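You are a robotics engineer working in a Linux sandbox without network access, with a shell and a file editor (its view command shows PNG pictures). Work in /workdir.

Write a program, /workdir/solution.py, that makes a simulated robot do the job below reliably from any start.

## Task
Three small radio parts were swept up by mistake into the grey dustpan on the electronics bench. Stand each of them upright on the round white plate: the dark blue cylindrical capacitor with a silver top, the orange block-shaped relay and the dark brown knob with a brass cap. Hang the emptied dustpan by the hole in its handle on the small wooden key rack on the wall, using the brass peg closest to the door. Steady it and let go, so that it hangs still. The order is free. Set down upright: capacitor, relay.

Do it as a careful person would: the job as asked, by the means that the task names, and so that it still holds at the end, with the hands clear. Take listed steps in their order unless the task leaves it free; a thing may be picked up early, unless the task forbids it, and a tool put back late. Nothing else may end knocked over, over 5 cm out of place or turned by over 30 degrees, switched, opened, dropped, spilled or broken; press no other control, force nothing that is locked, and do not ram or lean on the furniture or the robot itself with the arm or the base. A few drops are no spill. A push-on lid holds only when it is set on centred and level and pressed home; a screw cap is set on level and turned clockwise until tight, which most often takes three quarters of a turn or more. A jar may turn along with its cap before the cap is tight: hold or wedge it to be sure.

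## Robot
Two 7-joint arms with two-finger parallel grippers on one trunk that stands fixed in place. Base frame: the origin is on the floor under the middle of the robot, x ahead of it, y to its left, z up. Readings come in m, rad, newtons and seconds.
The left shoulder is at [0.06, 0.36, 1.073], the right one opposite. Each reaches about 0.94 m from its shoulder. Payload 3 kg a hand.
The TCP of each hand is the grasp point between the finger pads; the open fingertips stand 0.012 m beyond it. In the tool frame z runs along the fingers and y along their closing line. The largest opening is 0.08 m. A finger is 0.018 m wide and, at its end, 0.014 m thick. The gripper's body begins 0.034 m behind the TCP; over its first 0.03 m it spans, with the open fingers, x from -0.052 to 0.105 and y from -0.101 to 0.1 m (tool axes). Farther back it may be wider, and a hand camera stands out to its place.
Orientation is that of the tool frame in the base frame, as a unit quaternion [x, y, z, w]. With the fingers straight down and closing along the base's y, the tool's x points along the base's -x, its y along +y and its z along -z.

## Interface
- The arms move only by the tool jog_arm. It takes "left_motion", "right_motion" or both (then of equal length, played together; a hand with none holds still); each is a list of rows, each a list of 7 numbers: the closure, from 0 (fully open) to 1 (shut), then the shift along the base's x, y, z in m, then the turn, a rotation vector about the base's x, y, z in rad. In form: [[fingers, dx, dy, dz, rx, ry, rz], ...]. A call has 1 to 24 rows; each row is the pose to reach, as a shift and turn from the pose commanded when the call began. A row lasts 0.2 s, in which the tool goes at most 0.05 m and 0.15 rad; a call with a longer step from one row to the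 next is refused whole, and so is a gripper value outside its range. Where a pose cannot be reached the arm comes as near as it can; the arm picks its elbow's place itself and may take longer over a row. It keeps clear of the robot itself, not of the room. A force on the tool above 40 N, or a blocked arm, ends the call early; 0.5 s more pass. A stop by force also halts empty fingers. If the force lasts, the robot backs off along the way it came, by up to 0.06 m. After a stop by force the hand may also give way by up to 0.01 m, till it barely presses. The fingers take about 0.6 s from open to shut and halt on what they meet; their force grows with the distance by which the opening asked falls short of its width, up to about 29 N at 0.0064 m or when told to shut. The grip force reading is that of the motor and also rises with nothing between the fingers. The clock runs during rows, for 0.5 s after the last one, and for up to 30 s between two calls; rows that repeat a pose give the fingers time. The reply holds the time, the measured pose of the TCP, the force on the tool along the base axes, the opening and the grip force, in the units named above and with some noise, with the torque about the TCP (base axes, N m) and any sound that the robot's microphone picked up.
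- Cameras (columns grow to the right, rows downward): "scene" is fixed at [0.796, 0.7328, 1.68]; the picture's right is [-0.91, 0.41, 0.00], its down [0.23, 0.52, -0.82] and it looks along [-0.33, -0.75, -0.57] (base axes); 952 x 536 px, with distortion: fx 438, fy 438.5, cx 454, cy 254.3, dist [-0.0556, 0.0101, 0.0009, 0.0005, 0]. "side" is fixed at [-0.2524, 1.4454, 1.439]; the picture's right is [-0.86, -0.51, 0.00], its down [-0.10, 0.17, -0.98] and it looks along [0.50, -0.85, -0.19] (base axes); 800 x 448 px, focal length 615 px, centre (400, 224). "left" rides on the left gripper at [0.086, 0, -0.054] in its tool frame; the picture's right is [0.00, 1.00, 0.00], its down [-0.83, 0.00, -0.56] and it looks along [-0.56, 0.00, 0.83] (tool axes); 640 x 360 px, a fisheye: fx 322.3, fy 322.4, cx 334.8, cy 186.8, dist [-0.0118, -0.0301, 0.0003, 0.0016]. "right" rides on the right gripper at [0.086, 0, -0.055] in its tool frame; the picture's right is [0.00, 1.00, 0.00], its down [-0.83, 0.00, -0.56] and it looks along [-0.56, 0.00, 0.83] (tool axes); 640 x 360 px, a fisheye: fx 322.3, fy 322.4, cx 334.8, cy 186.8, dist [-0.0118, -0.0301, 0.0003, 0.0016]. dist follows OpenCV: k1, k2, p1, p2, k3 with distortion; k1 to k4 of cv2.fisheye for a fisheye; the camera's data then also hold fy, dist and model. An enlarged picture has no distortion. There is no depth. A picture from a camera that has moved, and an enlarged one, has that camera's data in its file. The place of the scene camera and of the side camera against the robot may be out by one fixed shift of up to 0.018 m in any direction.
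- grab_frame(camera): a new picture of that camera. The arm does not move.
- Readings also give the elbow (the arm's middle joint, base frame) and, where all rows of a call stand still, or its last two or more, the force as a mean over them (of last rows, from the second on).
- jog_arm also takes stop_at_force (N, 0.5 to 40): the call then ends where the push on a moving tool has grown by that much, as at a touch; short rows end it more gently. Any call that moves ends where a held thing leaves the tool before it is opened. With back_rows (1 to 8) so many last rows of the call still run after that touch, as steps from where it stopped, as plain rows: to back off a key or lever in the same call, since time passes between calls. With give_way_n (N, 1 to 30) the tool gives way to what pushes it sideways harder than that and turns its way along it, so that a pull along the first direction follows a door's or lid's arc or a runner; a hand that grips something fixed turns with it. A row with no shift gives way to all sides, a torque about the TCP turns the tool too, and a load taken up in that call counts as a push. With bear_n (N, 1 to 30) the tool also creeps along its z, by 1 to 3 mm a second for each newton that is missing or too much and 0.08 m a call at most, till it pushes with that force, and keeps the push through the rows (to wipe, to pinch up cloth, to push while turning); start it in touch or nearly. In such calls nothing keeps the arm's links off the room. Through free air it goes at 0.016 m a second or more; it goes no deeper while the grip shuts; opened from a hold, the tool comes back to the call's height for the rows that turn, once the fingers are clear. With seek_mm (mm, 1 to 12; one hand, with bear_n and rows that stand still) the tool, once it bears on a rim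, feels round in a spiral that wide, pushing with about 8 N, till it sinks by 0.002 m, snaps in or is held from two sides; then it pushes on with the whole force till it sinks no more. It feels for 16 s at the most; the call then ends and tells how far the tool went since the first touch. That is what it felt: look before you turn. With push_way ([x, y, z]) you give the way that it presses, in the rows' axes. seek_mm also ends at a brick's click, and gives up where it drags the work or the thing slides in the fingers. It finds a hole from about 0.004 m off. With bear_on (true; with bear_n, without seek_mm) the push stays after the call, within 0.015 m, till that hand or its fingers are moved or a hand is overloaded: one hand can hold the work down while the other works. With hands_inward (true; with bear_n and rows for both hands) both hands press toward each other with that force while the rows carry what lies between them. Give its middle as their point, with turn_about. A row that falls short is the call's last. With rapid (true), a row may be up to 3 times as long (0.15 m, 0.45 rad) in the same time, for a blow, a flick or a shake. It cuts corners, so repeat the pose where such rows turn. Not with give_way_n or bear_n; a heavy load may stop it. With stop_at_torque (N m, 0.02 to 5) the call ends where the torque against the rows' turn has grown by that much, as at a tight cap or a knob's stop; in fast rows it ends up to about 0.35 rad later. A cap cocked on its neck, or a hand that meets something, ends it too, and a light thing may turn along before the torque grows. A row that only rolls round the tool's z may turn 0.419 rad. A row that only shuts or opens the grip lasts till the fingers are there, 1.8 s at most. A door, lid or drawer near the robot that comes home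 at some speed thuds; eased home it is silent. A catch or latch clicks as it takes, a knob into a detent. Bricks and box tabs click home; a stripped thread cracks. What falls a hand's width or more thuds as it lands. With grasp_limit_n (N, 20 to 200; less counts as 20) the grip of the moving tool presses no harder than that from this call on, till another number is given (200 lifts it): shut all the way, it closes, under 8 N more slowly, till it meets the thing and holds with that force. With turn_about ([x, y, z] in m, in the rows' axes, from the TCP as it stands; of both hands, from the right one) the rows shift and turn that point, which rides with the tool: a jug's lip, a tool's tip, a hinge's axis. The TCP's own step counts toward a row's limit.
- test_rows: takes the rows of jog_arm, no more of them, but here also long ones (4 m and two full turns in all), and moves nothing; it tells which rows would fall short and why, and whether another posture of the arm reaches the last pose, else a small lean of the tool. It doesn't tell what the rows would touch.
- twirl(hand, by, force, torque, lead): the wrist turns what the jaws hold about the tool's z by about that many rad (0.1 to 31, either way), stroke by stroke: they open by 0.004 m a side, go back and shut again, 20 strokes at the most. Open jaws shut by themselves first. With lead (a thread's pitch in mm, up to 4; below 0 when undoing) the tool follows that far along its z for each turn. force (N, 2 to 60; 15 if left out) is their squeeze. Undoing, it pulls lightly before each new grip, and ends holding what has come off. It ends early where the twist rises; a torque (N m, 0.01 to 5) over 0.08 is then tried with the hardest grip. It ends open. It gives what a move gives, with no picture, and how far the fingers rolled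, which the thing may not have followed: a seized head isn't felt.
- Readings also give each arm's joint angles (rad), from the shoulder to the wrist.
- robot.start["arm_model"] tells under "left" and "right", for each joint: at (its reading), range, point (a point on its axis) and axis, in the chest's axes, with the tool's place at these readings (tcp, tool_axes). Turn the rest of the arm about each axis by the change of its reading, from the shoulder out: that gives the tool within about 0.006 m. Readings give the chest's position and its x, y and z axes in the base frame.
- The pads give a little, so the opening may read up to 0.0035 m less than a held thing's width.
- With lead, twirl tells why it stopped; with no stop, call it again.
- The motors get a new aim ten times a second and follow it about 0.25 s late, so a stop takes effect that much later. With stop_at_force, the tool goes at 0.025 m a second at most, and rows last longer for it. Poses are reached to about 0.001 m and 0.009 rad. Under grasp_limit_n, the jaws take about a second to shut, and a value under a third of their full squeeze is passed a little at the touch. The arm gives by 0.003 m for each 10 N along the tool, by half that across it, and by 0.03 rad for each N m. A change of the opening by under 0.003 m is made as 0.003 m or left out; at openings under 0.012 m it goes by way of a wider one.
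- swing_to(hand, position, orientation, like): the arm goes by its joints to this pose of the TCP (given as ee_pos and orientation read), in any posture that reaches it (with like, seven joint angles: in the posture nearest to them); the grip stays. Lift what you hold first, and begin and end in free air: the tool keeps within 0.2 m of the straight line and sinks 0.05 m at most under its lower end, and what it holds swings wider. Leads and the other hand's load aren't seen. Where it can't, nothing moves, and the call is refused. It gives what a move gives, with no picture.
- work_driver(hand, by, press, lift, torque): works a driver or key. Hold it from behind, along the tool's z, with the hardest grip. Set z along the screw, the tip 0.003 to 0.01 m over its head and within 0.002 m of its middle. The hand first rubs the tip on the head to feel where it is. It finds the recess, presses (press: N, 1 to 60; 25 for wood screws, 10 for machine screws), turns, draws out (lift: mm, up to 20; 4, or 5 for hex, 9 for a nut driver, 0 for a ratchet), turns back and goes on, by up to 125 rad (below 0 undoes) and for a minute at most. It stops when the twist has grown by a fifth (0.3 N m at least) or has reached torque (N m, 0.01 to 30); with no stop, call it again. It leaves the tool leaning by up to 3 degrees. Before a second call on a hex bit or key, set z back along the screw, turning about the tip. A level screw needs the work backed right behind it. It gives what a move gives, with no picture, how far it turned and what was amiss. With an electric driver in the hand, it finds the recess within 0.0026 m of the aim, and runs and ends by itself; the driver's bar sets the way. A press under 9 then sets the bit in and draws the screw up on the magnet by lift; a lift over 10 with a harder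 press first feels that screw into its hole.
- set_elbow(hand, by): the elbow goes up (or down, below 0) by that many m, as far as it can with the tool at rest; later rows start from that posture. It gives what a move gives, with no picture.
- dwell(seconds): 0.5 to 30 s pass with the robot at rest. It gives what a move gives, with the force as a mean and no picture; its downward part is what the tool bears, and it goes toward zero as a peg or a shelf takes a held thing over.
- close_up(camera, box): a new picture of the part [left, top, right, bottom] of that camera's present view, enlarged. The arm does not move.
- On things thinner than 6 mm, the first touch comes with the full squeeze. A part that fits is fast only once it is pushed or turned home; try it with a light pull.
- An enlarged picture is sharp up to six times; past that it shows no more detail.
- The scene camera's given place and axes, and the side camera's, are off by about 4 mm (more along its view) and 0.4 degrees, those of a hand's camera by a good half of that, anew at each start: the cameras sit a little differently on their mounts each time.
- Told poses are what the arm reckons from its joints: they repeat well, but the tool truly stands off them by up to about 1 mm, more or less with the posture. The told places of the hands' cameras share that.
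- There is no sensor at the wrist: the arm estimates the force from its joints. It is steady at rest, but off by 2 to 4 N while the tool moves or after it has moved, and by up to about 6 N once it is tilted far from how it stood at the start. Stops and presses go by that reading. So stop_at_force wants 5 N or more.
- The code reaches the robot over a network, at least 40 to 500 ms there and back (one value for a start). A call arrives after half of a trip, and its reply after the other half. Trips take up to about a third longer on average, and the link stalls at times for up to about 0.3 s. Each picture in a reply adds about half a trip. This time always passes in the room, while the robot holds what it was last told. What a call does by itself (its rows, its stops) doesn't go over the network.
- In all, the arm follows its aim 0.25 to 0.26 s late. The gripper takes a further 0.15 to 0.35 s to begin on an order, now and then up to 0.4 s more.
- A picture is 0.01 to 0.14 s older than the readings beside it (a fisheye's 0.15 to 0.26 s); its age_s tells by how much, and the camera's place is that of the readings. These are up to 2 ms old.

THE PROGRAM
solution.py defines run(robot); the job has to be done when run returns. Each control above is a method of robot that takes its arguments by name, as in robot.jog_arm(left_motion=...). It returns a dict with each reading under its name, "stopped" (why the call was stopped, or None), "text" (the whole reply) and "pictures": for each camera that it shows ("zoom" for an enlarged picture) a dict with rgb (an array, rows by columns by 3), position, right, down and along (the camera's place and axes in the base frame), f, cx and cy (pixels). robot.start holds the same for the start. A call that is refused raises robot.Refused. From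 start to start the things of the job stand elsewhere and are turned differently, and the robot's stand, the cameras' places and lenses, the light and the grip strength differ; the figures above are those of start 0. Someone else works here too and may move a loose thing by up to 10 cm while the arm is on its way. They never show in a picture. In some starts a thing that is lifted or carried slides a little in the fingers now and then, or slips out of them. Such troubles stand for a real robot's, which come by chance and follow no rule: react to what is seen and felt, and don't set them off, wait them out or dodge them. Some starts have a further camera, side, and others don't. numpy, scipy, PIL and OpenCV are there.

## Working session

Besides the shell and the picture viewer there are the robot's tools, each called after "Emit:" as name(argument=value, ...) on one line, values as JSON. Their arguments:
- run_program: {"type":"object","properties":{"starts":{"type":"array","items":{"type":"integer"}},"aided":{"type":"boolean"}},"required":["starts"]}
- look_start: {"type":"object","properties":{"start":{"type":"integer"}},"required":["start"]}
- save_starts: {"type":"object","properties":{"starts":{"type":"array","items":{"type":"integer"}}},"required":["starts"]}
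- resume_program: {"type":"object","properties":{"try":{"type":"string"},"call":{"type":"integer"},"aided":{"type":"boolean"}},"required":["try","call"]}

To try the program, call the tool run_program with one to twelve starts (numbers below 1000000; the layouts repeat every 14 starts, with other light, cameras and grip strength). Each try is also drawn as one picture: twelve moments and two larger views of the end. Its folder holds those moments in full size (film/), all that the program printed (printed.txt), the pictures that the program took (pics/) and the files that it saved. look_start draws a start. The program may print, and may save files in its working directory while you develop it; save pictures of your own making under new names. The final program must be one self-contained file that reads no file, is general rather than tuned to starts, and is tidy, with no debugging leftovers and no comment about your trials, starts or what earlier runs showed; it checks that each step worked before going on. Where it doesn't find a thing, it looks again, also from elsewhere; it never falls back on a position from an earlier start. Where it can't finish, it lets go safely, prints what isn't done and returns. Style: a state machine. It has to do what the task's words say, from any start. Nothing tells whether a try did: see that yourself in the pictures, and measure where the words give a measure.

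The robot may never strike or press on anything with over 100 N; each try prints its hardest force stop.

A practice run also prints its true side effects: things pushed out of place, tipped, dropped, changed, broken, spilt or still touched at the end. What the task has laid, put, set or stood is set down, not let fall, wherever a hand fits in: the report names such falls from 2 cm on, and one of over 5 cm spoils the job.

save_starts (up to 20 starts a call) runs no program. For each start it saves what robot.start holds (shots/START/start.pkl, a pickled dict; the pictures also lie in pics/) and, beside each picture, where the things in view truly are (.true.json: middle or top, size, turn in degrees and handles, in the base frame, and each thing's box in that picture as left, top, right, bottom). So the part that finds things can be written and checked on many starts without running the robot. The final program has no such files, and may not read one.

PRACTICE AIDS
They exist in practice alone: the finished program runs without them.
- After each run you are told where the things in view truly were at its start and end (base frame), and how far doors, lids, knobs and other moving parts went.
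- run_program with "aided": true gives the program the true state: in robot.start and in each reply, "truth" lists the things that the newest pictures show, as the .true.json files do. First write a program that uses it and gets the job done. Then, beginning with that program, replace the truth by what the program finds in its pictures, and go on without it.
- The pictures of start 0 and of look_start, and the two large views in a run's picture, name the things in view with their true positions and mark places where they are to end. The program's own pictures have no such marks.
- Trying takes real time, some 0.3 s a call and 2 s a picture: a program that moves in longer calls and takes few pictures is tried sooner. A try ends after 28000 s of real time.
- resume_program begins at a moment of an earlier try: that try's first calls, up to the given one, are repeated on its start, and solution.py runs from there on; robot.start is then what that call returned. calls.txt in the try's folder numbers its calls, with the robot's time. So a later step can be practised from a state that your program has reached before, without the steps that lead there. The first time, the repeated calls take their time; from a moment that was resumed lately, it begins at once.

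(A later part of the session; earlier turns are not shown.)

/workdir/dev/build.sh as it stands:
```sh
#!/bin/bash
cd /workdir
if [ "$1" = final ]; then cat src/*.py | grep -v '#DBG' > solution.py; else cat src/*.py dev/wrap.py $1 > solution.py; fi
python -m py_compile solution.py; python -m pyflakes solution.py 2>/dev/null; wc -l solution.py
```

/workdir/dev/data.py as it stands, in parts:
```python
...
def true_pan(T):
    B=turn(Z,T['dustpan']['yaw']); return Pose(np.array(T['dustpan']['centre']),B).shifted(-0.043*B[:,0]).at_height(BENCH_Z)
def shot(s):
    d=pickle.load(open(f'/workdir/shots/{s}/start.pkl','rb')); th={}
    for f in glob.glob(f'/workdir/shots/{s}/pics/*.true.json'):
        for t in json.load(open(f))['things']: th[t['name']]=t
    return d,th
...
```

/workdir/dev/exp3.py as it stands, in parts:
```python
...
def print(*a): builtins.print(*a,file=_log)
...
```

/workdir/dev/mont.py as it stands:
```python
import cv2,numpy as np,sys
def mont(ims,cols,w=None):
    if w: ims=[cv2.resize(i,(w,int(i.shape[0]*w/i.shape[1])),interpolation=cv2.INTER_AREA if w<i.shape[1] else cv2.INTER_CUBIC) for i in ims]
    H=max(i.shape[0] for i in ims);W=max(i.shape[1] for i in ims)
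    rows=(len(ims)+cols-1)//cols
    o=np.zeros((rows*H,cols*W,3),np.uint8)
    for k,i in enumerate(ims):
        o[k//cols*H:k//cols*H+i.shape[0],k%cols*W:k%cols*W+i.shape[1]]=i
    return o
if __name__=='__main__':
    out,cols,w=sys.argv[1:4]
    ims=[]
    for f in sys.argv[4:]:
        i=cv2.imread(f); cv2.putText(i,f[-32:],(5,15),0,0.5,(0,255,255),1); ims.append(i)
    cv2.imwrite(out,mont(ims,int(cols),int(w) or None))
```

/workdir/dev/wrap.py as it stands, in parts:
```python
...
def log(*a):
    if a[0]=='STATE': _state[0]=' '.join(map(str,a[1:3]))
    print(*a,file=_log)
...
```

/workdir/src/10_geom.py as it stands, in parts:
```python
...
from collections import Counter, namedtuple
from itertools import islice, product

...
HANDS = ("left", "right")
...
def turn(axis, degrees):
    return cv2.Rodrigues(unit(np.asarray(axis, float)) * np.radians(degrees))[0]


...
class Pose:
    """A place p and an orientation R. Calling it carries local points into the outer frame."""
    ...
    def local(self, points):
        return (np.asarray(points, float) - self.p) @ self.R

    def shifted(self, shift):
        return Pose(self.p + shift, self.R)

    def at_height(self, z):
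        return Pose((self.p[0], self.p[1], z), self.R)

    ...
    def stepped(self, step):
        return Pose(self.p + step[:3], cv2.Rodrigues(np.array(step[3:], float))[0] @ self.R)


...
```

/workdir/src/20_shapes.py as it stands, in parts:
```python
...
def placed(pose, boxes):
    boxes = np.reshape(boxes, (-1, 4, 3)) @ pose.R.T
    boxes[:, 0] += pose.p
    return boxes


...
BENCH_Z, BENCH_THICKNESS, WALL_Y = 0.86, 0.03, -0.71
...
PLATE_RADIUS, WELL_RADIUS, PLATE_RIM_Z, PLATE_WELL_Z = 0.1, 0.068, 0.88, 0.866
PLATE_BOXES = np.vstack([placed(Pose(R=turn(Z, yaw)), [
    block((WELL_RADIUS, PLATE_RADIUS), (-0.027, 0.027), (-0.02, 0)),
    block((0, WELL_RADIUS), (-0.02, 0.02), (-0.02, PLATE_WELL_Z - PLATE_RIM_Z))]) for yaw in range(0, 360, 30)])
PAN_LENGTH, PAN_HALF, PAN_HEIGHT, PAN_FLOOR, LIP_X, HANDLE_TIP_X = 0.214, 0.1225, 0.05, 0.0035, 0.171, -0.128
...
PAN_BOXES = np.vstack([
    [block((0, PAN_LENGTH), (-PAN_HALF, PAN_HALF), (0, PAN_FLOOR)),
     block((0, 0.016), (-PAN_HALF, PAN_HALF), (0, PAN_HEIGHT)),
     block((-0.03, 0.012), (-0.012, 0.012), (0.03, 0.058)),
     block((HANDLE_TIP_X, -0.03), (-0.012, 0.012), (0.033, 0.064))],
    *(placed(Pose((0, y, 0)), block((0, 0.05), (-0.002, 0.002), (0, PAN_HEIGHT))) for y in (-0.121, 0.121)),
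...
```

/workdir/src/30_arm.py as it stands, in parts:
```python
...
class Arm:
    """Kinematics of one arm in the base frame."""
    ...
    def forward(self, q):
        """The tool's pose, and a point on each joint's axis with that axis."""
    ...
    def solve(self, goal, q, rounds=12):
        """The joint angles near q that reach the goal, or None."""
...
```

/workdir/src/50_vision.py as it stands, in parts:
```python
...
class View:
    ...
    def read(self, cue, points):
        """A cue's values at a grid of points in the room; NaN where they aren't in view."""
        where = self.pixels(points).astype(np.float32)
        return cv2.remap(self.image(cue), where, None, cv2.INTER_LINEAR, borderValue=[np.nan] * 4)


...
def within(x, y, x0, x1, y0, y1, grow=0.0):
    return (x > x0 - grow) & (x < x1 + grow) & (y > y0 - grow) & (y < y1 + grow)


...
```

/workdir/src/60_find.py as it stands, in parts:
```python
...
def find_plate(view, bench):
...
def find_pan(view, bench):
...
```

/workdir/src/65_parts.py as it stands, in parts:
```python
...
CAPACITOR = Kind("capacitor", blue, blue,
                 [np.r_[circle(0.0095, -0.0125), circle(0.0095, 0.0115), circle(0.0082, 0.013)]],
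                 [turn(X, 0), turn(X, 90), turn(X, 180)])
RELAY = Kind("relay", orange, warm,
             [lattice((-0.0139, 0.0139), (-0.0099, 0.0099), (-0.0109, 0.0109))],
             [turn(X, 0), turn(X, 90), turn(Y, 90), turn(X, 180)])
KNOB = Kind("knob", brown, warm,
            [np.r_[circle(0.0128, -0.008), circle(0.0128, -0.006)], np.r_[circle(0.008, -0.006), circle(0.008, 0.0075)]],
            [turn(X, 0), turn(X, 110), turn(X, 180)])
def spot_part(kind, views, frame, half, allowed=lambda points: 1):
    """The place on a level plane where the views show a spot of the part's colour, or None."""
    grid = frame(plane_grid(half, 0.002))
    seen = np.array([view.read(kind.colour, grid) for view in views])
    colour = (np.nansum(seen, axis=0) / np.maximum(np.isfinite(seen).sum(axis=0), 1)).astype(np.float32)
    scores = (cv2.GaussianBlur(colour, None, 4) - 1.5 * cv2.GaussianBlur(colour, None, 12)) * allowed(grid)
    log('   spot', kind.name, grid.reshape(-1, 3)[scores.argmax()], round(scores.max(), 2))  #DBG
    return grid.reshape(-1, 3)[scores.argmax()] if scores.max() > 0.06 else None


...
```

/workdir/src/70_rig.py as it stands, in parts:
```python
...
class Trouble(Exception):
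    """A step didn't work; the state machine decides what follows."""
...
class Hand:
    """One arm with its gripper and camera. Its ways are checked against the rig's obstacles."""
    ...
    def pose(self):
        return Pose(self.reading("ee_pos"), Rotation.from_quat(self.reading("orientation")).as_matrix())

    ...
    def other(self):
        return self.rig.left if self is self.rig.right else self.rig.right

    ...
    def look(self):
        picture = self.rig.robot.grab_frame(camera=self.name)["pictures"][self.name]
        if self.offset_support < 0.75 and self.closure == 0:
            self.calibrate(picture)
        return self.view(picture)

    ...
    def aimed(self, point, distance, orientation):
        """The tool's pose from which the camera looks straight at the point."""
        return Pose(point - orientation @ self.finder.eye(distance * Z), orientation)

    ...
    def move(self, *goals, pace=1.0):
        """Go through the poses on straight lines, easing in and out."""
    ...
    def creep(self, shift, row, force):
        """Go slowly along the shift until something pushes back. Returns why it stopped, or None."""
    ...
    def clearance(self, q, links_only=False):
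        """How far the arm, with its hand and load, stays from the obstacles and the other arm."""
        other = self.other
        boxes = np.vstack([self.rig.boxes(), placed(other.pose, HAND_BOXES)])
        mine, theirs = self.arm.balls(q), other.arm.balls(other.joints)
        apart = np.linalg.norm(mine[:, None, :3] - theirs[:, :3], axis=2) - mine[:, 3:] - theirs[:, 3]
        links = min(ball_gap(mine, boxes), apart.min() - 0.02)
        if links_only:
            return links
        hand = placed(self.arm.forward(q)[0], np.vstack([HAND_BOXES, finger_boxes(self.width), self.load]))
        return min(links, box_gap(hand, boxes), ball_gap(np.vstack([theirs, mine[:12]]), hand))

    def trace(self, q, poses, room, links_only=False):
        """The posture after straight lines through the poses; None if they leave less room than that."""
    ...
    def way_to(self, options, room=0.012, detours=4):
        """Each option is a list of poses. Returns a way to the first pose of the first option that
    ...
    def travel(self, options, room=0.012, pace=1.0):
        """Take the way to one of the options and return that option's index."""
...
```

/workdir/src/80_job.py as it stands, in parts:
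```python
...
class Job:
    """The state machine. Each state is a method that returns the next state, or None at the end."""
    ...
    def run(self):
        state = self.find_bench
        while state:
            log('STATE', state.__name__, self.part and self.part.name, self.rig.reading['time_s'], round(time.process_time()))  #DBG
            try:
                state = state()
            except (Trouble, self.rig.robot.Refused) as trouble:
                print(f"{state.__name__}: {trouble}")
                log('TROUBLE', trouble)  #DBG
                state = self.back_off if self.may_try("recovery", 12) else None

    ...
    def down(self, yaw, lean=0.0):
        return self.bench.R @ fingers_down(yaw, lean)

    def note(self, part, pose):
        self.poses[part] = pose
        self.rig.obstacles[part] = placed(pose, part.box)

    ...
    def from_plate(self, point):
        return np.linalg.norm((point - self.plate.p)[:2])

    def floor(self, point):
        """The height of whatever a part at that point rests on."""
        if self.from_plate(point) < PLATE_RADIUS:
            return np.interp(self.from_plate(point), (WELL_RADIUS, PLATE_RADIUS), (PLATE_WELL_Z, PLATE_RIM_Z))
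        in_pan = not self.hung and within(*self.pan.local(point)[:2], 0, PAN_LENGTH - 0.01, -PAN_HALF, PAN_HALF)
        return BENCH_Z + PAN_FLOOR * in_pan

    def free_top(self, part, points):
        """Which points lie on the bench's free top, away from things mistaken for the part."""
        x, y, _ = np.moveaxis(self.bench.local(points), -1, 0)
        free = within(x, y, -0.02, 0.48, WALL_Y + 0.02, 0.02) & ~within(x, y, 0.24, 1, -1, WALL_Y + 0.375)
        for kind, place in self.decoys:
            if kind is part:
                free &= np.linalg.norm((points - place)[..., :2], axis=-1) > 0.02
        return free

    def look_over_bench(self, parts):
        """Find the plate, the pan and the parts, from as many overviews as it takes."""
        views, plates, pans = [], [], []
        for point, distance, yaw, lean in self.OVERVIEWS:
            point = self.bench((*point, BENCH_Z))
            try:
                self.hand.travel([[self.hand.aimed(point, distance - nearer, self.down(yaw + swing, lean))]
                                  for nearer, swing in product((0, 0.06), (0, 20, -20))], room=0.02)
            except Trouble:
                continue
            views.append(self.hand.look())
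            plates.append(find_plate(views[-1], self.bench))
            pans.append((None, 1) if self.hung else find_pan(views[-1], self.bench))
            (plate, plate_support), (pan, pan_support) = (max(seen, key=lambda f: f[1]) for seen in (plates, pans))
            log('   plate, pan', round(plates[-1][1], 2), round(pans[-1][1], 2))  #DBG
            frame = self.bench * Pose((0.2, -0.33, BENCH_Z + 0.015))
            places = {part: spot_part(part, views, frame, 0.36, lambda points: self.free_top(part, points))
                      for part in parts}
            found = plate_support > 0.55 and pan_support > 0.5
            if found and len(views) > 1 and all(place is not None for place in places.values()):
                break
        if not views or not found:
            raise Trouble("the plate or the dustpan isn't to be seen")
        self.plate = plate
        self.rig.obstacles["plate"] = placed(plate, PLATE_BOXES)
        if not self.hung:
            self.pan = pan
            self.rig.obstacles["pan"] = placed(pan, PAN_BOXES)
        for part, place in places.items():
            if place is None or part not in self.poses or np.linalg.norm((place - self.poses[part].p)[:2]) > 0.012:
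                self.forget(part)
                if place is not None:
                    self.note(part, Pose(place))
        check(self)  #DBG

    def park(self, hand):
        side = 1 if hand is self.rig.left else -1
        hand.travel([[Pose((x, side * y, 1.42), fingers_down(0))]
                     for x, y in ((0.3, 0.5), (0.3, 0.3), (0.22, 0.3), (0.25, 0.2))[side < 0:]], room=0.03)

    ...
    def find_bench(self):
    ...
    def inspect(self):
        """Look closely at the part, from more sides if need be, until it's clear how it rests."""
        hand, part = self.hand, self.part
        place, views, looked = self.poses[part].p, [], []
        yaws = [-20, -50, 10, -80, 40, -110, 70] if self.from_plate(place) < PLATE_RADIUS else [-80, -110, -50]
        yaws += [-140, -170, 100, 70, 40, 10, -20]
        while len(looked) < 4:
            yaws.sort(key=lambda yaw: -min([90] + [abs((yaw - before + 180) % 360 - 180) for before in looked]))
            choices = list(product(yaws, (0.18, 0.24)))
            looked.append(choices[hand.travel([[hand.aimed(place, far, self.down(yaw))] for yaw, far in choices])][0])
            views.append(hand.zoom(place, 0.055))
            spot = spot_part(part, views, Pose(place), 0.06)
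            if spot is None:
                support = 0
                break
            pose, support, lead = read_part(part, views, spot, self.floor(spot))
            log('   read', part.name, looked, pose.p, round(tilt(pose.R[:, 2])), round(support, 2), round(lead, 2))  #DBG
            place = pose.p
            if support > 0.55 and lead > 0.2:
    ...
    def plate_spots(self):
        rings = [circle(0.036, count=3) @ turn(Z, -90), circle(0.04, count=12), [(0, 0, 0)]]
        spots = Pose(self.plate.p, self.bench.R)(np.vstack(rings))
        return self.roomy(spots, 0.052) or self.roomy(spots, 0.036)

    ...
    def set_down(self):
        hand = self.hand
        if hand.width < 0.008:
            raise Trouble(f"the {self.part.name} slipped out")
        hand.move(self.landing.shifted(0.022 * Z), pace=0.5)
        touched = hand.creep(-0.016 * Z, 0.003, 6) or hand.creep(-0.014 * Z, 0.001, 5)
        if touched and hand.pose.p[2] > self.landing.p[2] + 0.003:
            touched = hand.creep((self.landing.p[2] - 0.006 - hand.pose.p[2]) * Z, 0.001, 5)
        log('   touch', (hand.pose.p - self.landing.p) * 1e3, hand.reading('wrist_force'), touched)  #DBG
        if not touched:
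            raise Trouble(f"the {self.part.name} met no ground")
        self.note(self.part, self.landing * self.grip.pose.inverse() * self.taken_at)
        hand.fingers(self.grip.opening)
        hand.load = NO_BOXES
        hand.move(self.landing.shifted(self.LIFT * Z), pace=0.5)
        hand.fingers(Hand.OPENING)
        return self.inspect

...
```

View /workdir/view/a.png

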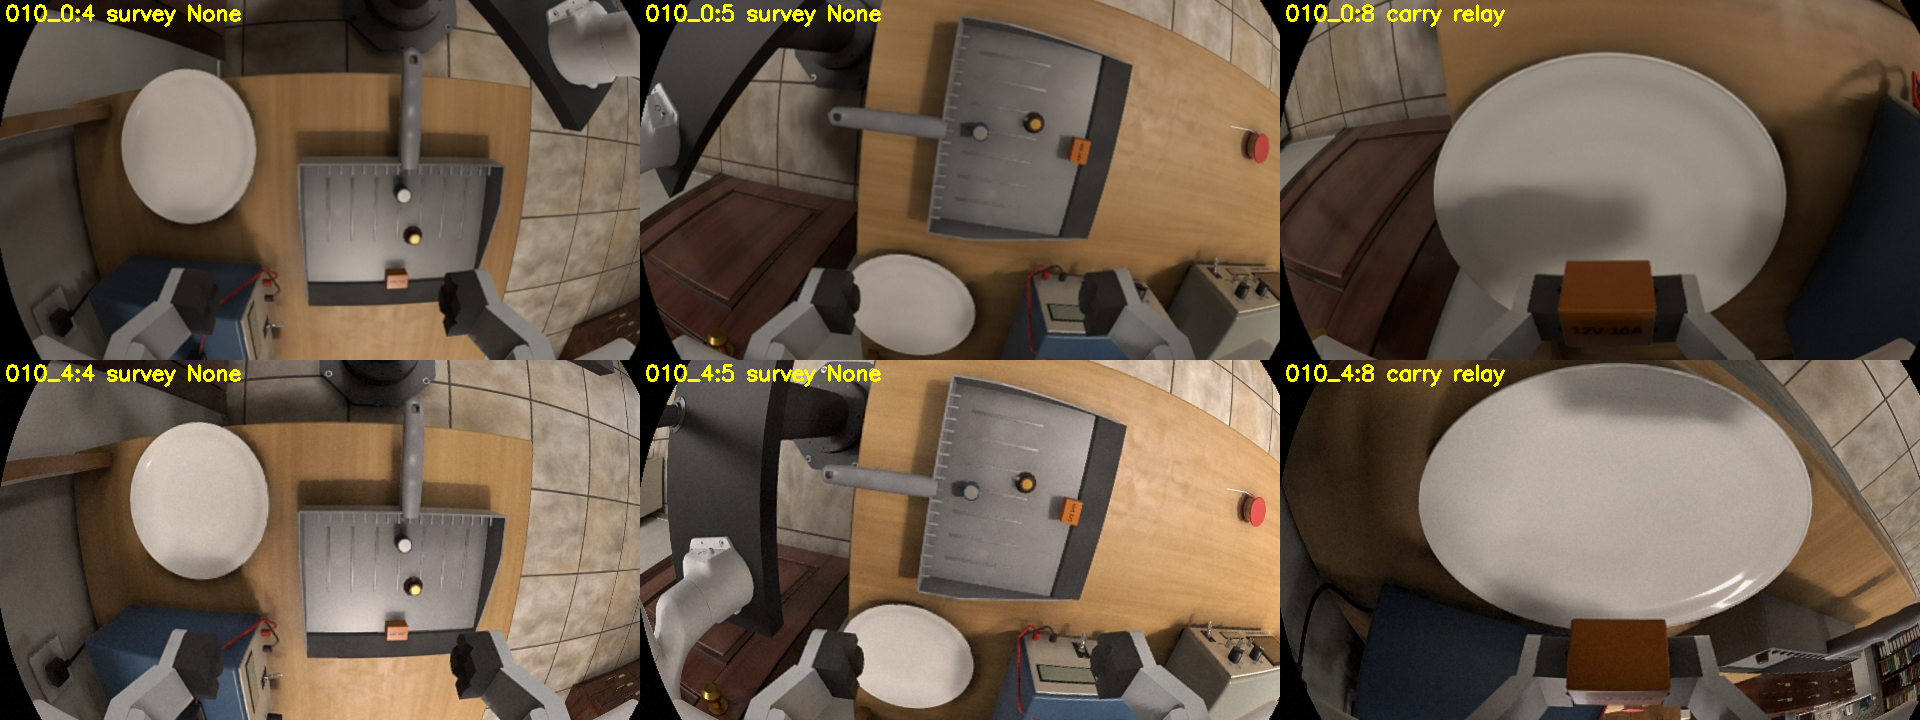

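```bash
cd /workdir; cat >> dev/data.py <<'E'
class Mock:
    """kinematic stand-in for planning tests"""
    class Refused(Exception): pass
    def __init__(s,d): s.start=d; s.r=dict(d); s.arms={h:Arm(d['arm_model'][h],Pose(d['chest position'],np.array(d['chest axes']).T)) for h in HANDS}; s.n=0
    def put(s,h,q):
        t=s.arms[h].forward(q)[0]; s.r.update({h+'_joint angles':q,h+'_ee_pos':t.p,h+'_orientation':Rotation.from_matrix(t.R).as_quat()})
    def jog_arm(s,**k):
        s.n+=1
        for h in HANDS:
            if h+'_motion' in k:
                q=np.array(s.r[h+'_joint angles']); t0=s.arms[h].forward(q)[0]
                for row in k[h+'_motion']:
                    q2=s.arms[h].solve(t0.stepped(np.array(row[1:])),q); q=q if q2 is None else q2
                s.put(h,q); s.r[h+'_gripper_width']=0.08*(1-row[0]); s.r['time_s']+=0.2*len(k[h+'_motion'])+0.5
        s.r['stopped']=None; return dict(s.r)
def mock_job(s):
    d,T=shot(s); Hand.calibrate=lambda *a:None; m=Mock(d); j=Job(m); j.find_bench()
    j.pan=true_pan(T); j.plate=Pose(T['side plate']['centre']).at_height(PLATE_RIM_Z)
    j.rig.obstacles.update(pan=placed(j.pan,PAN_BOXES),plate=placed(j.plate,PLATE_BOXES))
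    for n,k in (('relay',RELAY),('spare knob',KNOB),('capacitor',CAPACITOR)): j.note(k,Pose(T[n]['centre'],turn(Z,T[n]['yaw'])))
    return j,T
E
sed -i 's/ball_gap(np.vstack(\[theirs, mine\[:12\]\]), hand))/ball_gap(np.vstack([theirs, mine[:5]]), hand))/' src/70_rig.py
cat > dev/t6.py <<'E'
from data import *
for s in range(14):
    j,T=mock_job(s); h=j.hand; j.park(h.other)
    h.travel([[Pose(j.poses[RELAY].p+0.067*Z,j.down(0))]])
    o=[]
    for spot in j.plate_spots()[:3]:
        row=[]
        for yaw in (30,0,-30,-60):
            tool=Pose(spot,j.down(yaw)).at_height(0.883); q=h.trace(h.joints,[tool.shifted(0.062*Z)],-1); q2=None if q is None else h.trace(q,[tool],-1)
            row.append('   --  ' if q2 is None else '%3d/%3d'%(h.clearance(q,True)*1e3,h.clearance(q2,True)*1e3))
        o.append(' '.join(row))
    print(s,h.name[0],j.bench.local(j.plate.p)[:2],j.bench.local(h.arm.points[1])[:2],h.other.pose.p[:2],' | '.join(o))
E
python dev/t6.py
```

```text
0 l [ 0.093 -0.463] [-0.101  0.203] [ 0.3 -0.3]  23/ 80  23/ 80  23/ 80  23/ 80 |  23/ 51  23/ 63  23/ 63  23/ 63 |  23/ 59  23/ 66  23/ 64  23/ 62
1 l [ 0.089 -0.439] [-0.103  0.156] [ 0.3 -0.3]  27/ 80  27/ 80  27/ 80  27/ 80 |  23/ 75  23/ 80  23/ 80  23/ 80 |  23/ 72  23/ 71  23/ 69  23/ 68
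2 l [ 0.088 -0.488] [-0.105  0.199] [ 0.3   -0.299]  23/ 80  23/ 80  23/ 80  23/ 80 |  23/ 27  23/ 38  23/ 38  23/ 38 |  23/ 35  23/ 54  23/ 64  23/ 64
3 l [ 0.093 -0.507] [-0.152  0.201] [ 0.3 -0.3]  23/ 62  23/ 80  23/ 80  23/ 80 |   7/  7  20/ 20  20/ 20  20/ 20 |  22/ 22  23/ 38  23/ 54  23/ 54
4 r [ 0.089 -0.448] [-0.35  -0.466] [0.3 0.5]  15/ 32  15/ 32  15/ 32  15/ 32 |  22/ 35  23/ 35  23/ 34  23/ 34 |  -6/  9  -6/  9  -6/  9  -6/  9
5 l [ 0.085 -0.473] [-0.002  0.251] [ 0.3   -0.301]  23/ 80  23/ 80  23/ 80  23/ 80 |    --    23/ 52  23/ 52  23/ 52 |  23/ 47  23/ 64  23/ 62  23/ 60
6 l [ 0.097 -0.438] [-0.101  0.252] [ 0.3 -0.3]  27/ 80  27/ 80  27/ 80  27/ 76 |  23/ 76  23/ 80  23/ 80  23/ 80 |  23/ 70  23/ 69  23/ 66  23/ 64
7 l [ 0.077 -0.444] [-0.054  0.155] [ 0.3 -0.3]  26/ 80  26/ 80  26/ 80  26/ 80 |    --    23/ 80  23/ 80  23/ 80 |  23/ 70  23/ 69  23/ 68  23/ 67
8 l [ 0.101 -0.484] [-0.097  0.199] [ 0.3 -0.3]  23/ 80  23/ 80  23/ 80  23/ 78 |  23/ 30  23/ 44  23/ 44  23/ 44 |  23/ 45  23/ 60  23/ 58  23/ 56
9 l [ 0.094 -0.467] [-0.101  0.149] [ 0.3 -0.3]  23/ 80  23/ 80  23/ 80  23/ 80 |  23/ 47  23/ 59  23/ 59  23/ 59 |  23/ 56  23/ 72  23/ 72  23/ 72
10 l [ 0.098 -0.502] [-0.052  0.148] [ 0.3 -0.3]  23/ 67  23/ 80  23/ 80  23/ 80 |  12/ 12  18/ 26  18/ 26  18/ 26 |  17/ 29  18/ 44  18/ 60  19/ 59
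11 l [ 0.096 -0.433] [-0.051  0.153] [ 0.3 -0.3]  29/ 78  29/ 78  29/ 78  29/ 74 |    --    23/ 80  23/ 80  23/ 80 |  23/ 60  23/ 59  23/ 58  23/ 57
12 l [ 0.111 -0.444] [-0.11   0.096] [ 0.299 -0.3  ]  26/ 80  26/ 80  26/ 80  26/ 71 |  23/ 70  23/ 80  23/ 80  23/ 80 |  23/ 55  23/ 56  23/ 56  23/ 56
13 l [ 0.119 -0.444] [-0.151  0.155] [ 0.299 -0.3  ]  26/ 78  26/ 78  26/ 78  26/ 74 |  23/ 70  23/ 80  23/ 80  23/ 80 |  23/ 47  23/ 47  23/ 47  23/ 47
```

```bash
cd /workdir; python - <<'E'
s=open('src/80_job.py').read()
a=s.index('    def free_top'); b=s.index('    def look_over_bench')
s=s[:a]+'''    def likely(self, part, points):
        """How likely a part is at these points: most in the pan or on the plate, less on the bench."""
        x, y, _ = np.moveaxis(self.bench.local(points), -1, 0)
        weights = 0.4 * (within(x, y, 0, 0.24, -0.59, 0) | within(x, y, 0, 0.48, -0.33, 0))
        weights[(self.from_plate(points) < PLATE_RADIUS - 0.01) | self.in_pan(points)] = 1
        for kind, place in self.decoys:
            if kind is part:
                weights[np.linalg.norm((points - place)[..., :2], axis=-1) < 0.02] = 0
        return weights

'''+s[b:]
s=s.replace('''        return np.linalg.norm((point - self.plate.p)[:2])
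''','''        return np.linalg.norm((point - self.plate.p)[..., :2], axis=-1)

    def in_pan(self, point):
        x, y, _ = np.moveaxis(self.pan.local(point), -1, 0)
        return within(x, y, 0, PAN_LENGTH - 0.01, -PAN_HALF, PAN_HALF) & (not self.hung)
''').replace('''        in_pan = not self.hung and within(*self.pan.local(point)[:2], 0, PAN_LENGTH - 0.01, -PAN_HALF, PAN_HALF)
        return BENCH_Z + PAN_FLOOR * in_pan
''','''        return BENCH_Z + PAN_FLOOR * self.in_pan(point)
''')
a=s.index('    def look_over_bench'); b=s.index('        for part, place in places.items()')
s=s[:a]+'''    def look_over_bench(self, parts):
        """Find the plate, the pan and the parts, from as many overviews as it takes."""
        views, places, plate_support, pan_support = [], None, 0, float(self.hung)
        for point, distance, yaw, lean in self.OVERVIEWS:
            point = self.bench((*point, BENCH_Z))
            way = self.hand.way_to([[self.hand.aimed(point, distance - nearer, self.down(yaw + swing, lean))]
                                    for nearer, swing in product((0, 0.06), (0, 20, -20))], detours=10)
            if not way:
                continue
            self.hand.move(*way.path)
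            views.append(self.hand.look())
            plate, support = find_plate(views[-1], self.bench)
            if support > max(plate_support, 0.55):
                self.plate, plate_support = plate, support
                self.rig.obstacles["plate"] = placed(plate, PLATE_BOXES)
            pan, support = find_pan(views[-1], self.bench)
            if support > max(pan_support, 0.5):
                self.pan, pan_support = pan, support
                self.rig.obstacles["pan"] = placed(pan, PAN_BOXES)
            log('   plate, pan', round(plate_support, 2), round(support, 2))  #DBG
            if plate_support and pan_support and len(views) > 1:
                frame = self.bench * Pose((0.2, -0.3, BENCH_Z + 0.015))
                places = {part: spot_part(part, views, frame, 0.36, partial(self.likely, part)) for part in parts}
                if all(place is not None for place in places.values()):
                    break
        if places is None:
            raise Trouble("the plate or the dustpan isn't to be seen")
'''+s[b:]
s=s.replace('''            choices = list(product(yaws, (0.18, 0.24)))
            looked.append(choices[hand.travel([[hand.aimed(place, far, self.down(yaw))] for yaw, far in choices])][0])
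''','''            choices = [(yaw, far, lean) for yaw in yaws for far, lean in ((0.18, 0), (0.15, 0), (0.2, -20))]
            chosen = hand.travel([[hand.aimed(place, far, self.down(yaw, lean))] for yaw, far, lean in choices])
            looked.append(choices[chosen][0])
''')
s=s.replace('''hand.creep(-0.014 * Z, 0.001, 5)''','''hand.creep(-0.02 * Z, 0.001, 5)''').replace('self.landing.p[2] - 0.006 -','self.landing.p[2] - 0.012 -')
s=s.replace('''[side < 0:]], room=0.03)''','''[side < 0:]], room=0.025)''')
open('src/80_job.py','w').write(s)
E
sed -i 's/^from itertools import islice, product/from functools import partial\nfrom itertools import product/' src/10_geom.py; sed -i 's/scores.max() > 0.06/scores.max() > 0.04/' src/65_parts.py; sed -i 's/"recovery", 12/"recovery", 5/' src/80_job.py; dev/build.sh
```

```text
1167 solution.py
```

Emit:
run_program(starts=[4,7,8,9], aided=true)

```text
start 4: the program ran to its end; ended at 220 s after 89 calls; force stops 0; side effects: none; picture: runs/011_start4/film.png
truly, at the start (base frame, m): capacitor middle [0.55, -0.08, 0.876], turned 90.0 degrees; side plate middle [0.499, -0.339, 0.87], turned -99.0 degrees; relay middle [0.669, -0.08, 0.876], turned 90.0 degrees; spare knob middle [0.61, -0.06, 0.872], turned 90.0 degrees; dustpan middle [0.552, -0.08, 0.892], turned 0.0 degrees; right key peg top [0.29, -0.564, 1.333], turned -180.0 degrees
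truly, at the end (base frame, m): capacitor middle [0.53, -0.356, 0.879], turned -73.0 degrees; side plate middle [0.499, -0.339, 0.87], turned -99.0 degrees; relay middle [0.466, -0.358, 0.877], turned 120.0 degrees; spare knob middle [0.497, -0.302, 0.874], turned 20.0 degrees; dustpan middle [0.552, -0.08, 0.892], turned 0.0 degrees; right key peg top [0.29, -0.564, 1.333], turned -180.0 degrees; test fan rotor middle [0.75, -0.318, 1.041], turned to -0.0 degrees (shut 0.0, open 360.0); supply switch middle [0.735, -0.244, 0.893], turned to -0.0 degrees (shut 0.0, open 50.0); supply voltage dial middle [0.805, -0.248, 0.915], turned to 0.0 degrees (shut 0.0, open 120.0); bench power supply middle [0.745, -0.357, 0.974], turned -180.0 degrees
truly, parts that move: test fan rotor turns from 0 (shut) to 360 (open) degrees: -0 at the start, -0 to -0 on the way, -0 at the end; supply switch turns from 0 (shut) to 50 (open) degrees: -0 at the start, -0 to -0 on the way, -0 at the end; supply voltage dial turns from 0 (shut) to 120 (open) degrees: 0 at the start, 0 to 0 on the way, 0 at the end; oscilloscope switch turns from 0 (shut) to 50 (open) degrees: -0 at the start, -0 to -0 on the way, -0 at the end; oscilloscope gain dial turns from 0 (shut) to 120 (open) degrees: 0 at the start, 0 to 0 on the way, 0 at the end; oscilloscope source dial turns from 0 (shut) to 90 (open) degrees: 0 at the start, 0 to 0 on the way, 0 at the end
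pick: there is no way to take the knob
pick: there is no way to take the knob
pick: there is no way to take the knob

start 7: the program ran to its end; ended at 156 s after 68 calls; force stops 0; side effects: none; picture: runs/011_start7/film.png
truly, at the start (base frame, m): capacitor middle [0.445, 0.262, 0.876], turned 135.0 degrees; side plate middle [0.576, 0.028, 0.87], turned -45.0 degrees; relay middle [0.529, 0.345, 0.876], turned 135.0 degrees; spare knob middle [0.474, 0.318, 0.872], turned 135.0 degrees; dustpan middle [0.447, 0.263, 0.892], turned 45.0 degrees; right key peg top [0.604, -0.264, 1.333], turned -135.0 degrees
truly, at the end (base frame, m): capacitor middle [0.609, 0.037, 0.879], turned 134.0 degrees; side plate middle [0.576, 0.028, 0.87], turned -45.0 degrees; relay middle [0.548, 0.055, 0.877], turned 45.0 degrees; spare knob middle [0.565, -0.007, 0.874], turned -155.0 degrees; dustpan middle [0.447, 0.263, 0.892], turned 45.0 degrees; right key peg top [0.604, -0.264, 1.333], turned -135.0 degrees; test fan rotor middle [0.756, 0.234, 1.041], turned to -0.0 degrees (shut 0.0, open 360.0); supply switch middle [0.692, 0.276, 0.893], turned to -0.0 degrees (shut 0.0, open 50.0); supply voltage dial middle [0.745, 0.323, 0.915], turned to 0.0 degrees (shut 0.0, open 120.0); bench power supply middle [0.779, 0.203, 0.974], turned -135.0 degrees
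truly, parts that move: test fan rotor turns from 0 (shut) to 360 (open) degrees: -0 at the start, -0 to -0 on the way, -0 at the end; supply switch turns from 0 (shut) to 50 (open) degrees: -0 at the start, -0 to -0 on the way, -0 at the end; supply voltage dial turns from 0 (shut) to 120 (open) degrees: 0 at the start, 0 to 0 on the way, 0 at the end; oscilloscope switch turns from 0 (shut) to 50 (open) degrees: -0 at the start, -0 to -0 on the way, -0 at the end; oscilloscope gain dial turns from 0 (shut) to 120 (open) degrees: 0 at the start, 0 to 0 on the way, 0 at the end; oscilloscope source dial turns from 0 (shut) to 90 (open) degrees: 0 at the start, 0 to 0 on the way, 0 at the end

start 8: the program ran to its end; ended at 264 s after 100 calls; force stops 0; side effects: none; picture: runs/011_start8/film.png
truly, at the start (base frame, m): capacitor middle [0.516, 0.262, 0.876], turned 135.0 degrees; side plate middle [0.683, 0.018, 0.87], turned 157.0 degrees; relay middle [0.6, 0.345, 0.876], turned 135.0 degrees; spare knob middle [0.544, 0.318, 0.872], turned 135.0 degrees; dustpan middle [0.518, 0.263, 0.892], turned 45.0 degrees; right key peg top [0.675, -0.264, 1.333], turned -135.0 degrees
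truly, at the end (base frame, m): capacitor middle [0.546, 0.207, 0.876], turned 120.0 degrees; side plate middle [0.683, 0.018, 0.87], turned 157.0 degrees; relay middle [0.715, 0.041, 0.877], turned 45.0 degrees; spare knob middle [0.674, -0.016, 0.874], turned -176.0 degrees; dustpan middle [0.518, 0.263, 0.892], turned 45.0 degrees; right key peg top [0.675, -0.264, 1.333], turned -135.0 degrees; supply switch middle [0.763, 0.276, 0.893], turned to -0.0 degrees (shut 0.0, open 50.0); test fan rotor middle [0.826, 0.234, 1.041], turned to -0.0 degrees (shut 0.0, open 360.0); supply voltage dial middle [0.815, 0.323, 0.915], turned to 0.0 degrees (shut 0.0, open 120.0); bench power supply middle [0.85, 0.203, 0.974], turned -135.0 degrees; oscilloscope switch middle [0.897, 0.468, 0.898], turned to -0.0 degrees (shut 0.0, open 50.0)
truly, parts that move: test fan rotor turns from 0 (shut) to 360 (open) degrees: -0 at the start, -0 to -0 on the way, -0 at the end; supply switch turns from 0 (shut) to 50 (open) degrees: -0 at the start, -0 to -0 on the way, -0 at the end; supply voltage dial turns from 0 (shut) to 120 (open) degrees: 0 at the start, 0 to 0 on the way, 0 at the end; oscilloscope switch turns from 0 (shut) to 50 (open) degrees: -0 at the start, -0 to -0 on the way, -0 at the end; oscilloscope gain dial turns from 0 (shut) to 120 (open) degrees: 0 at the start, 0 to 0 on the way, 0 at the end; oscilloscope source dial turns from 0 (shut) to 90 (open) degrees: 0 at the start, 0 to 0 on the way, 0 at the end
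inspect: the knob isn't where it seemed to be
carry: the left hand was stopped: stopped in row 9 (left hand): the held thing left the tool; the commanded pose is now the measured one
pick: there is no way to take the capacitor
pick: there is no way to take the capacitor
pick: there is no way to take the capacitor
pick: there is no way to take the capacitor

start 9: the program ran to its end; ended at 178 s after 80 calls; force stops 0; side effects: none; picture: runs/011_start9/film.png
truly, at the start (base frame, m): capacitor middle [0.481, 0.297, 0.876], turned 135.0 degrees; side plate middle [0.634, 0.062, 0.87], turned -141.0 degrees; relay middle [0.565, 0.381, 0.876], turned 135.0 degrees; spare knob middle [0.509, 0.354, 0.872], turned 135.0 degrees; dustpan middle [0.482, 0.299, 0.892], turned 45.0 degrees; right key peg top [0.639, -0.229, 1.333], turned -135.0 degrees
truly, at the end (base frame, m): capacitor middle [0.668, 0.071, 0.879], turned 177.0 degrees; side plate middle [0.634, 0.062, 0.87], turned -141.0 degrees; relay middle [0.606, 0.09, 0.877], turned 45.0 degrees; spare knob middle [0.624, 0.025, 0.874], turned -154.0 degrees; dustpan middle [0.482, 0.299, 0.892], turned 45.0 degrees; right key peg top [0.639, -0.229, 1.333], turned -135.0 degrees; test fan rotor middle [0.791, 0.27, 1.041], turned to -0.0 degrees (shut 0.0, open 360.0); supply switch middle [0.728, 0.312, 0.893], turned to -0.0 degrees (shut 0.0, open 50.0); supply voltage dial middle [0.78, 0.358, 0.915], turned to 0.0 degrees (shut 0.0, open 120.0); bench power supply middle [0.814, 0.239, 0.974], turned -135.0 degrees
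truly, parts that move: test fan rotor turns from 0 (shut) to 360 (open) degrees: -0 at the start, -0 to -0 on the way, -0 at the end; supply switch turns from 0 (shut) to 50 (open) degrees: -0 at the start, -0 to -0 on the way, -0 at the end; supply voltage dial turns from 0 (shut) to 120 (open) degrees: 0 at the start, 0 to 0 on the way, 0 at the end; oscilloscope switch turns from 0 (shut) to 50 (open) degrees: -0 at the start, -0 to -0 on the way, -0 at the end; oscilloscope gain dial turns from 0 (shut) to 120 (open) degrees: 0 at the start, 0 to 0 on the way, 0 at the end; oscilloscope source dial turns from 0 (shut) to 90 (open) degrees: 0 at the start, 0 to 0 on the way, 0 at the end
pick: the fingers missed the capacitor
```

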